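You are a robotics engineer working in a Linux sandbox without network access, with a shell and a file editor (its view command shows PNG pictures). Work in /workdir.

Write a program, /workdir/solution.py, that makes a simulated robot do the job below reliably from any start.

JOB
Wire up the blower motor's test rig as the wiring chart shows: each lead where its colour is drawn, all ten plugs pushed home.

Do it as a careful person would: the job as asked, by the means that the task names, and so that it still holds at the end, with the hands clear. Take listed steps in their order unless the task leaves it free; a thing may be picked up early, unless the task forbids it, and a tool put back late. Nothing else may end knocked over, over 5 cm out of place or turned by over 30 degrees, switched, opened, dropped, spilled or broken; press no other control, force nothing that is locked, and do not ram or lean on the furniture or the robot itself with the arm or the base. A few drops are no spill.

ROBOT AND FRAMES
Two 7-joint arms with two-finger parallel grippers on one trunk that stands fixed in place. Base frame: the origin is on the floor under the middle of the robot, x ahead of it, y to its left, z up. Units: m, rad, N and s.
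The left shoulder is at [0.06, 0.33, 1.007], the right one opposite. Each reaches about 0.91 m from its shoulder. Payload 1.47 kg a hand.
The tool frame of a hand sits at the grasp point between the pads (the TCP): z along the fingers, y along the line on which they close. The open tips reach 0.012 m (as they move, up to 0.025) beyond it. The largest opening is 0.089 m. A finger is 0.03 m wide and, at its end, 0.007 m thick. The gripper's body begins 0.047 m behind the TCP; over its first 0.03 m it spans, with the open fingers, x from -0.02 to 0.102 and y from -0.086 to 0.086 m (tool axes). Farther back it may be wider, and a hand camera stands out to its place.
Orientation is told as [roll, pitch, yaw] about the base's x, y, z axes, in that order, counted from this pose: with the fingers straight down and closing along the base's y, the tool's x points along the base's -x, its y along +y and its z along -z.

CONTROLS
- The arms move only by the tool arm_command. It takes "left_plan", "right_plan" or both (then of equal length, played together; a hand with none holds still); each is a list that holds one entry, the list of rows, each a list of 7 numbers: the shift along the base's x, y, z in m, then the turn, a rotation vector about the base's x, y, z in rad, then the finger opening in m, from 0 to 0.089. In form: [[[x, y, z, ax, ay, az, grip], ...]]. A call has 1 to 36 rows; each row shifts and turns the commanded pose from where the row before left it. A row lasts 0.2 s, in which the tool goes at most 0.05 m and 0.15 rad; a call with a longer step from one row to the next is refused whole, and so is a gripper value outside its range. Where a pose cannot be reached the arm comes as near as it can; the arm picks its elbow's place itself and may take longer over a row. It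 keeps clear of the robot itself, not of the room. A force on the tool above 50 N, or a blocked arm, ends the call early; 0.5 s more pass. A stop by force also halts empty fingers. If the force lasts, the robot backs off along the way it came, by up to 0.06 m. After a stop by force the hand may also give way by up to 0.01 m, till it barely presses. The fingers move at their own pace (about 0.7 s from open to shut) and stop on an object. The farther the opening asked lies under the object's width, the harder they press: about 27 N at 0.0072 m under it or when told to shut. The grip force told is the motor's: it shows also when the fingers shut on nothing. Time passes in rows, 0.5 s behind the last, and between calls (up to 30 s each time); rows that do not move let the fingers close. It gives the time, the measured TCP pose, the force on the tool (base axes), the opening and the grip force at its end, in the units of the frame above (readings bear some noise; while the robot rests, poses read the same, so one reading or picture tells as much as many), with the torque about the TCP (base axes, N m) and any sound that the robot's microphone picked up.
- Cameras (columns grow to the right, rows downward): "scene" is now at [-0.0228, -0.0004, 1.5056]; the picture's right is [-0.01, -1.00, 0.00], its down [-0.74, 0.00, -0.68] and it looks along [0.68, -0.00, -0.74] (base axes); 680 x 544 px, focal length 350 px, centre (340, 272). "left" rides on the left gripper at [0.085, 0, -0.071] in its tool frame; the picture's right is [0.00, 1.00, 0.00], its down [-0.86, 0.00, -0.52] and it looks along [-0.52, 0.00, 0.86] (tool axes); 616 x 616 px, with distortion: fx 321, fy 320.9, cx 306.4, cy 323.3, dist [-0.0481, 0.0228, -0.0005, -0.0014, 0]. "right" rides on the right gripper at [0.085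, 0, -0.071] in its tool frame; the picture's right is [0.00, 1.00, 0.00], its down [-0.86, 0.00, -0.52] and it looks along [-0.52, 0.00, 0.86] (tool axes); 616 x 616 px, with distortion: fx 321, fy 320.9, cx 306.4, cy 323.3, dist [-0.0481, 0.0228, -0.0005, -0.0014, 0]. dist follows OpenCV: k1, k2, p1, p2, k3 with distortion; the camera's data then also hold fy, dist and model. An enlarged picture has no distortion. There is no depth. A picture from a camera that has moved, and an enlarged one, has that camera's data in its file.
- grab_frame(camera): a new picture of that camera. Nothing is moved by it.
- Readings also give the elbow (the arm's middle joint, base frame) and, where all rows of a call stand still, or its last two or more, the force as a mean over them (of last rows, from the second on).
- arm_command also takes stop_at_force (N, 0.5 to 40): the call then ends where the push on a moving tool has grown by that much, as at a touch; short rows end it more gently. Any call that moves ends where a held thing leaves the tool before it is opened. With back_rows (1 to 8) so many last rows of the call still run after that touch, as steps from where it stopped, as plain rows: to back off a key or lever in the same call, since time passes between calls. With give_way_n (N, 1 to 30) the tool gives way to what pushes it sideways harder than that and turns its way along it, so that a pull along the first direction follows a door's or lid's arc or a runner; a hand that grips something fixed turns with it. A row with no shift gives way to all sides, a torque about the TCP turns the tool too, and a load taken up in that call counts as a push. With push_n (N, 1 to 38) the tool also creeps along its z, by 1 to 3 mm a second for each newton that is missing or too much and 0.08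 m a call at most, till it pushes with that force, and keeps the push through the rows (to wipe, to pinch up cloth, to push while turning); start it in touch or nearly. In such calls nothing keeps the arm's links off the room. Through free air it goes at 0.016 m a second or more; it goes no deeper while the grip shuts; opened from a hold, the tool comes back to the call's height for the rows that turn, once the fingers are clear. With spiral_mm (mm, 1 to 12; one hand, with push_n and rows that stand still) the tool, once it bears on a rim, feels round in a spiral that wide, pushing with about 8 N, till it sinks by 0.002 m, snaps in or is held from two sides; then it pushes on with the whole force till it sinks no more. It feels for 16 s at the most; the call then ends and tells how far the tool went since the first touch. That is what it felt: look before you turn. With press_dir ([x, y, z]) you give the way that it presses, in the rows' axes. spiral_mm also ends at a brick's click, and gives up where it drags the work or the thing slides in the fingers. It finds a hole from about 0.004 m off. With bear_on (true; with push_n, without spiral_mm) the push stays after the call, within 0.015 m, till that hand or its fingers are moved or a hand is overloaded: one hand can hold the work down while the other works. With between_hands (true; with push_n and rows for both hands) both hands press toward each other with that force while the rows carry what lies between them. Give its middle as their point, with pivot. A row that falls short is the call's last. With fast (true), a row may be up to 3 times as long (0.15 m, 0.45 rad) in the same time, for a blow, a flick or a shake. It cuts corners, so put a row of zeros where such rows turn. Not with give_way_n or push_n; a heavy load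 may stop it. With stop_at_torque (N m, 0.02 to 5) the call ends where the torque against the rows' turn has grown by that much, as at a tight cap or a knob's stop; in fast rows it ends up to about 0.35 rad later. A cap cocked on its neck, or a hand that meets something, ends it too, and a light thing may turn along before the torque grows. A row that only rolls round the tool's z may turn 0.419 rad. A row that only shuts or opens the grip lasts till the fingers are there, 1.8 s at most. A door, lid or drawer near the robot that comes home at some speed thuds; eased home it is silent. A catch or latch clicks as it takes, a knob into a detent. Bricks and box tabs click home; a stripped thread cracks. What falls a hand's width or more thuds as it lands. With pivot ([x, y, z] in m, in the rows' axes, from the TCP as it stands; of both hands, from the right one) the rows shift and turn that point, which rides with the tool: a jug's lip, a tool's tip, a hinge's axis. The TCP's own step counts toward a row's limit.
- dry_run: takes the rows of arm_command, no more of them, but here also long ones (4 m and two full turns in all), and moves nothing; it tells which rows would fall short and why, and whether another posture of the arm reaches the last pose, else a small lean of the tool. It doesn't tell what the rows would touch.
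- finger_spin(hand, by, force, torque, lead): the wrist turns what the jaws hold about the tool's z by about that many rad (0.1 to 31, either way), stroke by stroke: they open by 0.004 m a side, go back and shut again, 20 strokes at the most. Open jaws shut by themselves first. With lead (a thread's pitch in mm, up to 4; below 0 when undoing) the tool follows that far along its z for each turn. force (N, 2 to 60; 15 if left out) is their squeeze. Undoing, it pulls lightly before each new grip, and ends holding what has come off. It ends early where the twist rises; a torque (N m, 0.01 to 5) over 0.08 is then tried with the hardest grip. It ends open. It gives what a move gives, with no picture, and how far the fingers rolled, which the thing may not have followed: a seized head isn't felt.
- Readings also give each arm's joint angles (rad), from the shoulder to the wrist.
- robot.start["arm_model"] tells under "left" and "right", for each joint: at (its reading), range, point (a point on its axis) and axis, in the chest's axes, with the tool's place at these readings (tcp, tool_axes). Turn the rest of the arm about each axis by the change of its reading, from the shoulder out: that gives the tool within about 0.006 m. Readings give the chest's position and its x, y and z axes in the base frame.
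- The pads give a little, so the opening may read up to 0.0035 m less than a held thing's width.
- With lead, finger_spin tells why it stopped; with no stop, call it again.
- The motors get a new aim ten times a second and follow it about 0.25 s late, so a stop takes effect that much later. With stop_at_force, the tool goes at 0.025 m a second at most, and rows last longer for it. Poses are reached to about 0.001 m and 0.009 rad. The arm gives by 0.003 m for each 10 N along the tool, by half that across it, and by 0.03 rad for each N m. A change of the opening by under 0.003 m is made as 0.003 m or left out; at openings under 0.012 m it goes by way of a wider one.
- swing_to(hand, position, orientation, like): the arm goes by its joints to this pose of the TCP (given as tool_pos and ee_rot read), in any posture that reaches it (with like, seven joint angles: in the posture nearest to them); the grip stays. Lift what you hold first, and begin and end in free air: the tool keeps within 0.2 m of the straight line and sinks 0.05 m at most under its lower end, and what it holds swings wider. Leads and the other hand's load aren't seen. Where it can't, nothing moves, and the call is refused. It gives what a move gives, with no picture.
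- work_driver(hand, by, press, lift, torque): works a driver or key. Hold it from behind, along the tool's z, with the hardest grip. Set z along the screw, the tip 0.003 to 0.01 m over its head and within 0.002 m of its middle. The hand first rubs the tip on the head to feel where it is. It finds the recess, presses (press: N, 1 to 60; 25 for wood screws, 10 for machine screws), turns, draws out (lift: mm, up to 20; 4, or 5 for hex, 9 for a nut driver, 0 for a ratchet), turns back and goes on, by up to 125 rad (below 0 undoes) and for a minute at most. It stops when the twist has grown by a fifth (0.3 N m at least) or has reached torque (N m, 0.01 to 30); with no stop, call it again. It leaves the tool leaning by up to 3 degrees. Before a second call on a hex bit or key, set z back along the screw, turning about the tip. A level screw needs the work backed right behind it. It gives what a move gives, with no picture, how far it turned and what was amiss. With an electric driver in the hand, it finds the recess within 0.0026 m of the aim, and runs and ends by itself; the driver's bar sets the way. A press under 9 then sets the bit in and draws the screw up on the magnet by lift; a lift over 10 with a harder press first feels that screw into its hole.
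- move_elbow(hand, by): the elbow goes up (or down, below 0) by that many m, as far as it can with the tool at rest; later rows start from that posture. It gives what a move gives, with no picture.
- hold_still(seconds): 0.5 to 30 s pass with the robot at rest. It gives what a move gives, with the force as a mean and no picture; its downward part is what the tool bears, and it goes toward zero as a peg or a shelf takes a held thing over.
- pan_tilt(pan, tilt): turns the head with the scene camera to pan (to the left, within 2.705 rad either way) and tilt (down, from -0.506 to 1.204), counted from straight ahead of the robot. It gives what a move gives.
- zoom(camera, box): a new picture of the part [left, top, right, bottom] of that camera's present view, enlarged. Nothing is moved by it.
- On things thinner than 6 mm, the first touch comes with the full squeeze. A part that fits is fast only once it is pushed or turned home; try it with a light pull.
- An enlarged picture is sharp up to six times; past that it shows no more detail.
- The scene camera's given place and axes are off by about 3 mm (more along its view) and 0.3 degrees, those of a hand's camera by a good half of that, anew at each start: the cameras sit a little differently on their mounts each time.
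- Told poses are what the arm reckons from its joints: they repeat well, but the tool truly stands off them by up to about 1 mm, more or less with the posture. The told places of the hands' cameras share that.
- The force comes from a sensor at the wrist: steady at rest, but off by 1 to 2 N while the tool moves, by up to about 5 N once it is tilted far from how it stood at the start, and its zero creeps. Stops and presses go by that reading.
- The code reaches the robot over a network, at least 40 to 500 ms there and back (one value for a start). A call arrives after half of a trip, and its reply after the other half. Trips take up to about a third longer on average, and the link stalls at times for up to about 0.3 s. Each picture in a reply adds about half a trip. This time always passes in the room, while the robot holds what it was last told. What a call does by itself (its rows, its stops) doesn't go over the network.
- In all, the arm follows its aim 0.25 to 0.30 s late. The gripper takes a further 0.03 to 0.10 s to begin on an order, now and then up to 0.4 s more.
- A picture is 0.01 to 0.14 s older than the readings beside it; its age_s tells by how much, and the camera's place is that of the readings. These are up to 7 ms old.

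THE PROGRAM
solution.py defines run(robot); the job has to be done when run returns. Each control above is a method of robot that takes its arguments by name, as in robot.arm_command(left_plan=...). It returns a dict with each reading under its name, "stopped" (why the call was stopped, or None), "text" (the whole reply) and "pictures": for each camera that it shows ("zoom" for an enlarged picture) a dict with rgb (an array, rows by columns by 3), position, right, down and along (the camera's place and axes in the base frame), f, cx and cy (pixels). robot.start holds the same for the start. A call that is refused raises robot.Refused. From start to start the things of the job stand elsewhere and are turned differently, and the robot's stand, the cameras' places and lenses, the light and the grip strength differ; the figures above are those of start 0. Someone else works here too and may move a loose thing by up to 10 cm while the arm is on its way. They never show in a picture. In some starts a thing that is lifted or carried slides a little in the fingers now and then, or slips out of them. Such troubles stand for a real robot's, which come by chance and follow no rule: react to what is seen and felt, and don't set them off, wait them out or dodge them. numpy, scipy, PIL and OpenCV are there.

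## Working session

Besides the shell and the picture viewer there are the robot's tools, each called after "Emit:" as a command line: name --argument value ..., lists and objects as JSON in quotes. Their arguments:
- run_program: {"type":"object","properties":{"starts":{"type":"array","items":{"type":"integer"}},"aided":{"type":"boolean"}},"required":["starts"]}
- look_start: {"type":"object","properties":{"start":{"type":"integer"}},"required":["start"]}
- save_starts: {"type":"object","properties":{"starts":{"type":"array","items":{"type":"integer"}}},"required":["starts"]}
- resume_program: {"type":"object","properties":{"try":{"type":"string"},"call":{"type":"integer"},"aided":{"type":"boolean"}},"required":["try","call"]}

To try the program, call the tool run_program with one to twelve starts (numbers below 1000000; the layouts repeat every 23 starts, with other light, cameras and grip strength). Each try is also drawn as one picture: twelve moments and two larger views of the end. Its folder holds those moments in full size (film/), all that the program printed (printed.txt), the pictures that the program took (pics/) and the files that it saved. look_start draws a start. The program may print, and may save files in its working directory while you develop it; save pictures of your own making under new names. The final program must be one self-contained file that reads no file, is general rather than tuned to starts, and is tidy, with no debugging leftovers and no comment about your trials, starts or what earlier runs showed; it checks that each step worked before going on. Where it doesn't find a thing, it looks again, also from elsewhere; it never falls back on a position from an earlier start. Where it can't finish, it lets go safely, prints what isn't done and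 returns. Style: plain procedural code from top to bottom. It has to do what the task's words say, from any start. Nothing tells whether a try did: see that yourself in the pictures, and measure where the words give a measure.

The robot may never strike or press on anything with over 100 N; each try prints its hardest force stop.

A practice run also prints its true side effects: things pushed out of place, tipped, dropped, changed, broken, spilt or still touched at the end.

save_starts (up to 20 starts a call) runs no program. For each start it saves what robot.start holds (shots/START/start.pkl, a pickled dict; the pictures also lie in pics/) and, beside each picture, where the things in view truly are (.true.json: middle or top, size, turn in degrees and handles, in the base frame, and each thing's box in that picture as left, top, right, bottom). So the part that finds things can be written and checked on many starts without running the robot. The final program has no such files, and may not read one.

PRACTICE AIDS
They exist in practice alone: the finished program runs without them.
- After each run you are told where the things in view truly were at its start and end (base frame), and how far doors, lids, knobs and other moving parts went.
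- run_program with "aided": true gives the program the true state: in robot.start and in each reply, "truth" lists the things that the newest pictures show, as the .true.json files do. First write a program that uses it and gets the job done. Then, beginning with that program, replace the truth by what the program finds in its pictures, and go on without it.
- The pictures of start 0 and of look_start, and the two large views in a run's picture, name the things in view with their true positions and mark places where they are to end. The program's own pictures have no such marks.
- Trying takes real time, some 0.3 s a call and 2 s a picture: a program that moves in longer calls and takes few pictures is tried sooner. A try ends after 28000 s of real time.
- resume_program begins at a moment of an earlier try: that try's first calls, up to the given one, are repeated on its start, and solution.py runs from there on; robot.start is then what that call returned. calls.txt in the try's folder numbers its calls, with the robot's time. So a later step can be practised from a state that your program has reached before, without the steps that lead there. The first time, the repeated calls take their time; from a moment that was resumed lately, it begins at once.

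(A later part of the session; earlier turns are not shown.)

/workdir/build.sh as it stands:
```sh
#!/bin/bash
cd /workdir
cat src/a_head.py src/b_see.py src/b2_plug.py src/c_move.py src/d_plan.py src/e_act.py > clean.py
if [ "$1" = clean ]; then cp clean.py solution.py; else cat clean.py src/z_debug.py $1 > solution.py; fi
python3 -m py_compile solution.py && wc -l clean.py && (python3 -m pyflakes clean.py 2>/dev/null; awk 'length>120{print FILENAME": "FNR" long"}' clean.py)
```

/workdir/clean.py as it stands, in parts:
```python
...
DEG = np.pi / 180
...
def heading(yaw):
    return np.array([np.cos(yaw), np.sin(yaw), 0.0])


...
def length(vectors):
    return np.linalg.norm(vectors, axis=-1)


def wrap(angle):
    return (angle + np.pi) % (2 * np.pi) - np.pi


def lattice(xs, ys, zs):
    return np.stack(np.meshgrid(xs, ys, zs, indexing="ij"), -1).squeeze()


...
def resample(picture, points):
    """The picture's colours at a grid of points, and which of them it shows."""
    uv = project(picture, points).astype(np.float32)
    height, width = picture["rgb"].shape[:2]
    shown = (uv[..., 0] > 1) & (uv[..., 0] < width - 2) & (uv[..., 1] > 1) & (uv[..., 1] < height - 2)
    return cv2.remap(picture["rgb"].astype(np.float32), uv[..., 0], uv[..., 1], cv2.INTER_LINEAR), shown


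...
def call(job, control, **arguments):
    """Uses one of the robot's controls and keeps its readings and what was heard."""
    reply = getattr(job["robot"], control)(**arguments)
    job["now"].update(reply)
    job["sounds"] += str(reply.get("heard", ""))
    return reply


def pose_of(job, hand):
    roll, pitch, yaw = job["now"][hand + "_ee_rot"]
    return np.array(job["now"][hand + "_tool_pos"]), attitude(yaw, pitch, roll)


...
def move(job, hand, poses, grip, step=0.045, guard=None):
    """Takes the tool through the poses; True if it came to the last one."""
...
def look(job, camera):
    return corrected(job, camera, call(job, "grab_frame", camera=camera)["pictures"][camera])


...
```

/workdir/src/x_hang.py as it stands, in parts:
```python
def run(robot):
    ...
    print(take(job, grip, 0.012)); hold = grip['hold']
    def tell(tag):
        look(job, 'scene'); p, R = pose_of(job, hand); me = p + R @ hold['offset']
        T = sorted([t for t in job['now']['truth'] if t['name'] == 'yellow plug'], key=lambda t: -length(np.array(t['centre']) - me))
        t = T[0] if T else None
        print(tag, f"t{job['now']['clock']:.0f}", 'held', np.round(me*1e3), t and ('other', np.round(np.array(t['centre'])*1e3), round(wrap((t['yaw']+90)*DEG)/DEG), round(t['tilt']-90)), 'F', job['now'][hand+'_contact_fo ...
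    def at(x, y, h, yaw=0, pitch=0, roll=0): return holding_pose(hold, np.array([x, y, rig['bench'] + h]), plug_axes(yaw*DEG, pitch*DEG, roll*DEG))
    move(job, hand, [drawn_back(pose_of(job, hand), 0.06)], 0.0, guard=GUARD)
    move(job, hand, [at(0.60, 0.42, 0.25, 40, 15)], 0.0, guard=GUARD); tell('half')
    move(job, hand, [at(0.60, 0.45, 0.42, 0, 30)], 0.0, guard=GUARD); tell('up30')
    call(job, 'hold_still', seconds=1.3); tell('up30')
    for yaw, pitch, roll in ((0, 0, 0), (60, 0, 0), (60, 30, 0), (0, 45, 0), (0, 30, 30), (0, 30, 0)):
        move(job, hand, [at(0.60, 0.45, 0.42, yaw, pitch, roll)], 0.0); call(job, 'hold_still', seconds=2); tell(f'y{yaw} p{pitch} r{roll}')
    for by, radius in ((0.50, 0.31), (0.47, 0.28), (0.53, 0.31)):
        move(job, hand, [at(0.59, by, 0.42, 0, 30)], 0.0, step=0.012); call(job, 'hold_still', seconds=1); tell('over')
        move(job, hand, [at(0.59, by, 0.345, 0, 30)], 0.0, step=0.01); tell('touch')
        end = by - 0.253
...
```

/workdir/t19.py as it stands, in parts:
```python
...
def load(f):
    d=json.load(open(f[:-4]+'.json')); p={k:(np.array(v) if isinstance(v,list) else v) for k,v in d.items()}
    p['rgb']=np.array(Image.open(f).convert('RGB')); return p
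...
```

View /workdir/v/a.png

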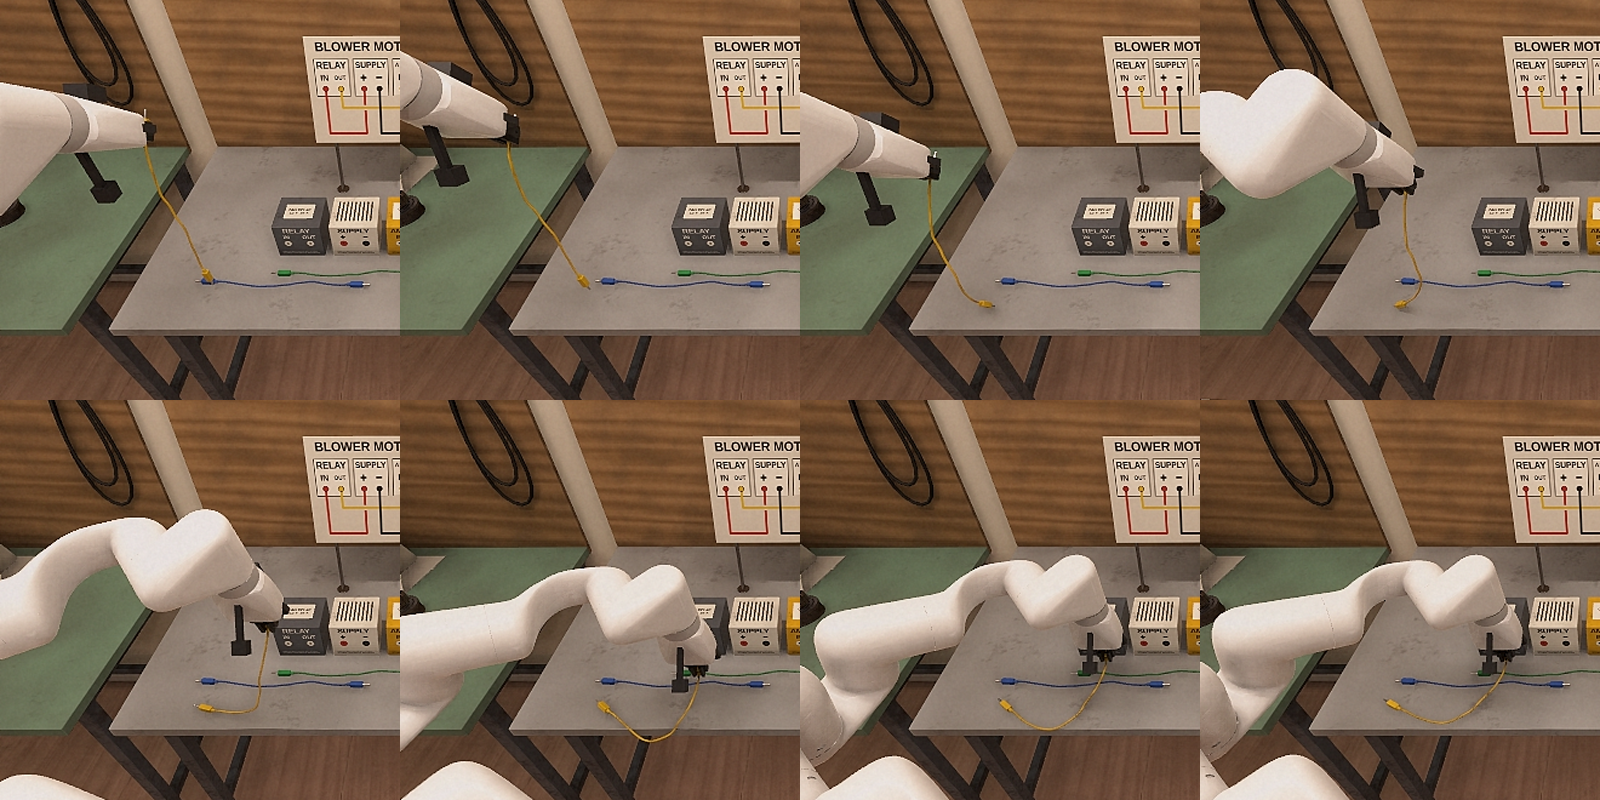

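```bash
cd /workdir && for r in 015_start15 015_start4 015_start0 015_start2; do echo "## $r"; grep -B5 "EVENT notake" runs/$r/log.txt | grep -E "_grip [0-9]+ [lr]|take|!|short" | grep -v EVENT | cut -c1-175 | head -12; done; grep -h "socket " runs/015_start22/log.txt | awk '{printf "%s:%s ",$(NF-2),$NF}'; echo; grep -h "socket " runs/015_start[0245]/log.txt runs/015_start15/log.txt| awk '{printf "%s ",$NF}'; grep -B3 "left the tool" runs/01[2-5]_*/log.txt | cut -c1-190
```

```text
## 015_start15
[ 507.7 c300] shifting_grip 0 left out [638.8   8.8 750. ] rpy [ 18.    0.  -68.9] op 20 fl 1 off [-12.   25.3] roll 0 dry 0
[ 520.8 c307] take False gap 0.0
[ 707.0 c428] seating_grip 1 left out [516.  260.1 748.2] rpy [  0.  -10.   80.3] op 20 fl 1 off [-6.9 23.6] roll -0 dry 0
[ 713.9 c435] seating_grip 1 left out [517.5 260.2 748.2] rpy [  0.  -10.   68.5] op 20 fl 1 off [-6.9 23.8] roll -0 dry 0
[ 724.4 c441] take False gap 0.0168
[ 761.2 c465] seating_grip 1 left out [520.7 263.6 748.2] rpy [ -0. -10.  75.] op 20 fl 1 off [-6.9 23.6] roll -0 dry 0
[ 767.4 c472] seating_grip 1 left out [522.8 263.7 748.2] rpy [  0.  -10.   65.2] op 20 fl 1 off [-6.9 23.8] roll -0 dry 0
[ 777.9 c478] take False gap 0.0168
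[ 814.4 c502] seating_grip 1 left out [503.3 220.7 748.2] rpy [  0.  -10.  110.8] op 20 fl 1 off [-6.9 23.6] roll -0 dry 0
[ 823.0 c509] seating_grip 1 left out [505.  221.7 748.2] rpy [  0.  -10.  103.8] op 20 fl 1 off [-6.9 23.8] roll -0 dry 0
[ 834.0 c515] take False gap 0.0168
[ 845.6 c526] shifting_grip 0 right out [504.1 233.1 746.4] rpy [  0.    0.  -78.8] op 20 fl 1 off [ 3. 20.] roll 0 dry 0
## 015_start4
[ 341.0 c225] seating_grip 0 left out [657.7 -49.2 748.3] rpy [  0.  -10.   12.3] op 30 fl 1 off [-6.5 23.7] roll -0 dry 0
[ 351.6 c231]    move short left at [645.6 -54.4 817. ] aim [644.7 -44.2 817.4] [0.049, 1.215, 1.147, 1.133, -1.232, 1.316, -1.841]
[ 351.6 c231] take False gap 0.0158
[ 729.6 c508] shifting_grip 0 left out [649.6  99.5 750.1] rpy [-18.    0.   91.7] op 20 fl 1 off [19.  25.3] roll 0 dry 0
[ 734.5 c511]    ! arm_command row 2 (left hand): the force on the tool changed by  None (array([645.8,  98.6, 763. ]), [-1.2, 0.2, 0.2], 0.0202)
[ 734.5 c511]    move short left at [645.8  98.6 763. ] aim [645.9  99.4 761.5] [-0.48, 1.129, 1.143, 1.737, -1.503, 0.993, -0.298]
[ 737.3 c514] take False gap None
## 015_start0
[ 380.7 c247] shifting_grip 0 right out [603.7 -44.7 751.3] rpy [ 18.   0. -80.] op 30 fl 1 off [ 7.5 27.8] roll 0 dry 0
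[ 392.4 c254] take False gap 0.0
[ 405.7 c265] shifting_grip 0 left out [605.7 -36.8 752. ] rpy [-18.    0.   63.1] op 30 fl 1 off [-7.5 26.1] roll 0 dry 0
[ 418.3 c272] take False gap 0.0
[ 712.6 c485] shifting_grip 0 left out [642.7   8.8 750.4] rpy [-18.    0.   67.3] op 20 fl 1 off [17.  25.3] roll 0 dry 0
[ 724.0 c492]    move short left at [622.6  18.6 816.8] aim [624.1  18.  822.3] [-0.326, 0.935, 1.052, 1.723, -1.187, 0.827, -0.763]
[ 724.0 c492] take False gap 0.0
[ 737.8 c503] shifting_grip 90 left out [603.4 -96.7 746.1] rpy [ 0.   0.  61.1] op 14 fl 1 off [ 0.  23.2] roll 0 dry 0
[ 749.4 c510] take False gap 0.0008
## 015_start2
[ 228.4 c134] shifting_grip 0 left out [648.7  57.  750.1] rpy [-18.    0.   73.8] op 20 fl 1 off [-3.  25.3] roll 0 dry 0
[ 234.7 c138]    ! arm_command row 3 (left hand): the force on the tool changed by  None (array([645.7,  58.2, 759.5]), [-1.0, -0.1, 0.1], 0.0196)
[ 234.7 c138]    move short left at [645.7  58.2 759.5] aim [648.7  57.  750.1] [-0.422, 1.173, 1.136, 1.684, -1.471, 0.923, -0.62]
[ 238.6 c141] take False gap None
[ 445.8 c279] shifting_grip 0 left out [513.4 167.7 751.7] rpy [ 18.    0.  -68.8] op 30 fl 1 off [-17.9  25.5] roll 0 dry 0
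[ 455.3 c284]    ! arm_command row 1 (left hand): the held thing left the tool; the None (array([512.3, 166.7, 755.7]), [-0.2, -0.5, 1.4], 0.0)
[ 457.7 c286] take False gap 0.0
0:-1 1:None 2:-2 3:-4 4:None 5:-4 7:-4 8:None 9:-4 0:-1 1:None 2:0.0 3:-4 4:None 5:-4 7:-4 8:None 9:-4 0:1 1:None 2:-3 3:-4 4:None 5:-4 7:-4 8:None 9:-4 
1 1 0.0 0.0 2 None 1 None None 1 0.0 0.0 0.0 -1 2 0.0 0.0 2 0.0 2 -4 -1 -3 -4 -1 -4 -4 -2 -3 -3 -1 0.0 -1 0.0 None -4 -4 -4 -4 -3 -2 -1 -1 0.0 None -4 -4 -4 -4 -4 -2 -1 -1 0.0 None -4 -4 -4 -4 -4 -2 None -4 -4 None -4 None -4 -4 -4 0.0 None -4 -4 None -4 None -4 -4 -4 -2 None -4 -3 None -4 None -4 -4 -4 -2 None -2 -2 -2 -4 -4 -4 -3 -4 -1 None -3 -3 -2 -4 -4 -3 -3 -3 -2 None -2 -3 -2 -4 -4 -3 -4 -4 runs/012_start22/log.txt-[ 364.8 c257] feed stuck
runs/012_start22/log.txt-[ 364.8 c257] EVENT stuck
runs/012_start22/log.txt-[ 367.0 c258]    move short left at [654.8 -49.7 795.4] aim [635.2 -52.  788. ] [-2.307, -0.927, 2.775, 1.262, 0.262, 0.834, -2.66]
runs/012_start22/log.txt:[ 367.6 c259]    ! arm_command stopped in row 1 (left hand): the held thing left the tool; the commanded pose is now the measured one None (array([646.9, -45.8, 796.
--
runs/014_start0/log.txt-[ 339.8 c197] refined red [578.9  28.6 726.2] yaw -73 pitch 0 seen 1.00 bare 0.00 cov 0.00 ERR [ 1.4 -0.5  0.2] 0 0
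runs/014_start0/log.txt-[ 339.8 c198] seating_grip 2 left out [575.8  37.3 751.9] rpy [  0.   -5.  -62.6] op 25 fl 6 off [-6.9 26.4] roll -0 dry 0
runs/014_start0/log.txt-[ 348.0 c202] take True gap 0.012
runs/014_start0/log.txt:[ 349.6 c203]    ! arm_command row 1 (left hand): the held thing left the tool; the None (array([574.7,  38.8, 771.8]), [0.1, -0.3, -0.2], 0.0)
--
runs/015_start2/log.txt-[ 445.8 c278] seating_grip 2 None dry 0
runs/015_start2/log.txt-[ 445.8 c279] shifting_grip 0 left out [513.4 167.7 751.7] rpy [ 18.    0.  -68.8] op 30 fl 1 off [-17.9  25.5] roll 0 dry 0
runs/015_start2/log.txt-[ 445.8 c280] shift to [586.6  62.5 752.7] dry 0
runs/015_start2/log.txt:[ 455.3 c284]    ! arm_command row 1 (left hand): the held thing left the tool; the None (array([512.3, 166.7, 755.7]), [-0.2, -0.5, 1.4], 0.0)
```

```bash
cd /workdir && python3 - <<'E'
s=open('src/x_hang.py').read()
i=s.index("    move(job, hand, [at(0.60, 0.42, 0.25, 40, 15)]")
s=s[:i]+'''    move(job, hand, [at(0.60, 0.45, 0.42, 0, 30)], 0.0, step=0.02)
    def tell(tag):
        look(job, 'scene'); p, R = pose_of(job, hand); me = p + R @ hold['offset']
        T = sorted([t for t in job['now']['truth'] if t['name'] == 'yellow plug'], key=lambda t: -length(np.array(t['centre']) - me))
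        if not T: return 'unseen'
        t = T[0]; c = np.array(t['centre']) - 0.0085 * heading((t['yaw']+90)*DEG)
        return f"{tag} {np.round((c[:2]-[bx, by])*1e3)} y{wrap((t['yaw']+90)*DEG)/DEG:.0f} p{t['tilt']-90:.0f}"
    for bx, by, ys, bulge, roll in ((0.59, 0.52, 0.30, 0.0, 0), (0.59, 0.52, 0.30, 0.5, 0), (0.59, 0.52, 0.35, 0.5, 0), (0.57, 0.52, 0.25, 0.5, 0), (0.65, 0.60, 0.38, 0.5, 0), (0.65, 0.60, 0.43, 0.5, 0), (0.65, 0.60, 0.33, 0.5, 0), (0.58, -0.30, -0.08, 0.5, 35), (0.58, -0.40, -0.22, 0.5, 40)):
        ok = move(job, hand, [at(0.59, by, 0.42, 0, 30, -roll)], 0.0, step=0.02); call(job, 'hold_still', seconds=2)
        move(job, hand, [at(bx, by, 0.36, 0, 30, -roll)], 0.0, step=0.006); out = [ok]
        for a in (0.33, 0.66, 1.0):
            lat = (1 - bulge) * a + bulge * np.sin(a * np.pi / 2); drop = (1 - bulge) * a + bulge * (1 - np.cos(a * np.pi / 2))
            move(job, hand, [at(bx + (min(bx, 0.61) - bx) * a, by + (ys - by) * lat, 0.36 - 0.29 * drop, 0, 30 * (1 - a), -roll)], 0.0, step=0.012); out.append(tell(f'|'))
        ok = move(job, hand, [at(0.65, ys, 0.045, 0, 0, -roll)], 0.0, step=0.012); print(bx, by, round(by - ys, 2), bulge, roll, *out, tell('| end'), ok, np.round(job['now']['left_joint angles'], 1))
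        move(job, hand, [at(0.60, ys, 0.15, 0, 10, -roll), at(0.59, by, 0.42, 0, 30, -roll)], 0.0, step=0.03)
'''
open('src/x_hang.py','w').write(s)
E
./build.sh src/x_hang.py
```

```text
1203 clean.py
```

Emit:
resume_program --try "015_start5" --call 33 --aided true

```text
start 5: the program ran to its end; ended at 272 s after 126 calls; force stops 0; side effects: rig yellow lead a is still touched; picture: runs/017_start5/film.png
truly, at the start (base frame, m): green test lead middle [0.631, 0.136, 0.723]; green plug middle [0.63, 0.32, 0.726], turned 0.0 degrees; green plug middle [0.633, -0.047, 0.726], turned -180.0 degrees; red test lead middle [0.608, -0.296, 0.723]; red plug middle [0.646, -0.116, 0.726], turned -10.0 degrees; red plug middle [0.576, -0.477, 0.726], turned 176.0 degrees; blue test lead middle [0.599, 0.31, 0.723]; blue plug middle [0.606, 0.493, 0.726], turned -2.0 degrees; blue plug middle [0.595, 0.127, 0.726], turned 178.0 degrees; black test lead middle [0.594, -0.303, 0.724]; black plug middle [0.551, -0.128, 0.726], turned 3.0 degrees; black plug middle [0.656, -0.475, 0.726], turned -163.0 degrees; yellow test lead middle [0.583, 0.21, 0.724]; yellow plug middle [0.625, 0.387, 0.726], turned -14.0 degrees; yellow plug middle [0.541, 0.031, 0.726], turned 166.0 degrees
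truly, at the end (base frame, m): green test lead middle [0.631, 0.136, 0.723]; green plug middle [0.63, 0.32, 0.726], turned 0.0 degrees; green plug middle [0.633, -0.047, 0.726], turned -180.0 degrees; red test lead middle [0.608, -0.296, 0.723]; red plug middle [0.646, -0.116, 0.726], turned -10.0 degrees; red plug middle [0.576, -0.477, 0.726], turned 176.0 degrees; blue test lead middle [0.599, 0.31, 0.723]; blue plug middle [0.606, 0.493, 0.726], turned -2.0 degrees; blue plug middle [0.595, 0.127, 0.726], turned 178.0 degrees; black test lead middle [0.594, -0.303, 0.724]; black plug middle [0.551, -0.128, 0.726], turned 3.0 degrees; black plug middle [0.656, -0.475, 0.726], turned -163.0 degrees; yellow test lead middle [0.542, -0.374, 0.951]; yellow plug middle [0.599, -0.375, 1.109], turned -110.0 degrees; yellow plug middle [0.546, -0.369, 0.768], turned 48.0 degrees
True
0.59 0.52 0.22 0.0 0 True | [-66. -19.] y-173 p-20 | [-75. -16.] y-68 p0 | [-78. -23.] y-7 p2 | end [-74. -31.] y54 p0 True [-1.   1.4  1.5  1.8 -1.5  1.3 -2.3]
0.59 0.52 0.22 0.5 0 True | [-64. -15.] y-180 p-28 | [-63. -19.] y-170 p0 | [-77. -24.] y38 p0 | end [-74. -26.] y54 p0 True [-1.   1.4  1.5  1.8 -1.5  1.3 -2.3]
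0.59 0.52 0.17 0.5 0 True | [-66. -13.] y-177 p-29 | [-67. -13.] y-135 p0 | [-77. -13.] y-46 p3 | end [-78. -19.] y49 p0 True [-1.1  1.4  1.5  1.9 -1.6  1.3 -2.4]
0.57 0.52 0.27 0.5 0 True | [-50. -15.] y-179 p-27 | [-53. -27.] y123 p0 | [-62. -28.] y62 p0 | end [-55. -31.] y66 p0 True [-0.9  1.4  1.5  1.8 -1.5  1.3 -2.2]
0.65 0.6 0.22 0.5 0 True | [-85. -17.] y-175 p-29 | [-88. -16.] y-126 p0 | [-96. -26.] y44 p0 | end [-95. -27.] y43 p0 True [-1.2  1.5  1.5  1.8 -1.6  1.4 -2.5]
0.65 0.6 0.17 0.5 0 True | [-86. -12.] y-175 p-30 | [-89. -12.] y-119 p0 | [-97. -22.] y32 p0 | end [-96. -23.] y32 p0 True [-1.2  1.5  1.5  1.8 -1.6  1.4 -2.6]
0.65 0.6 0.27 0.5 0 True | [-80. -17.] y178 p-29 | [-82. -28.] y138 p0 | [-91. -29.] y66 p0 | end [-86. -30.] y59 p0 True [-1.1  1.4  1.5  1.9 -1.6  1.4 -2.4]
0.58 -0.3 -0.22 0.5 35 True | [-58.   8.] y133 p-22 | [-63.   8.] y124 p0 | [-63.  12.] y59 p0 | end [-70.  18.] y-21 p0 True [-0.4  1.5  1.3  1.5 -1.4  0.7 -2. ]
0.58 -0.4 -0.18 0.5 40 False | [-64.  30.] y143 p-29 | [-67.  33.] y136 p0 | [-69.  34.] y136 p17 | end [-80.  30.] y31 p0 True [ 0.   1.6  1.4  1.1 -1.3  0.7 -2. ]
```

```bash
cd /workdir && python3 - <<'E'
from t19 import *
fs=sorted(glob.glob('runs/017_start5/pics/*scene.png'),key=lambda f:int(os.path.basename(f).split('_')[0]))[-36:]
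ims=[]
for k in range(9):
    y0=0.68 if k<7 else 0.0
    pts=lattice(np.arange(0.70,0.42,-0.0015),np.arange(y0,y0-0.48,-0.0015),[0.72])
    ims.append(np.vstack([resample(load(fs[4*k+j]),pts)[0].astype(np.uint8)[...,::-1] for j in (1,3)]))
ims.append(ims[0]*0)
cv2.imwrite('v/a.png',np.vstack([np.hstack(ims[:5]),np.hstack(ims[5:])]))
E
```

```text
(no output)
```

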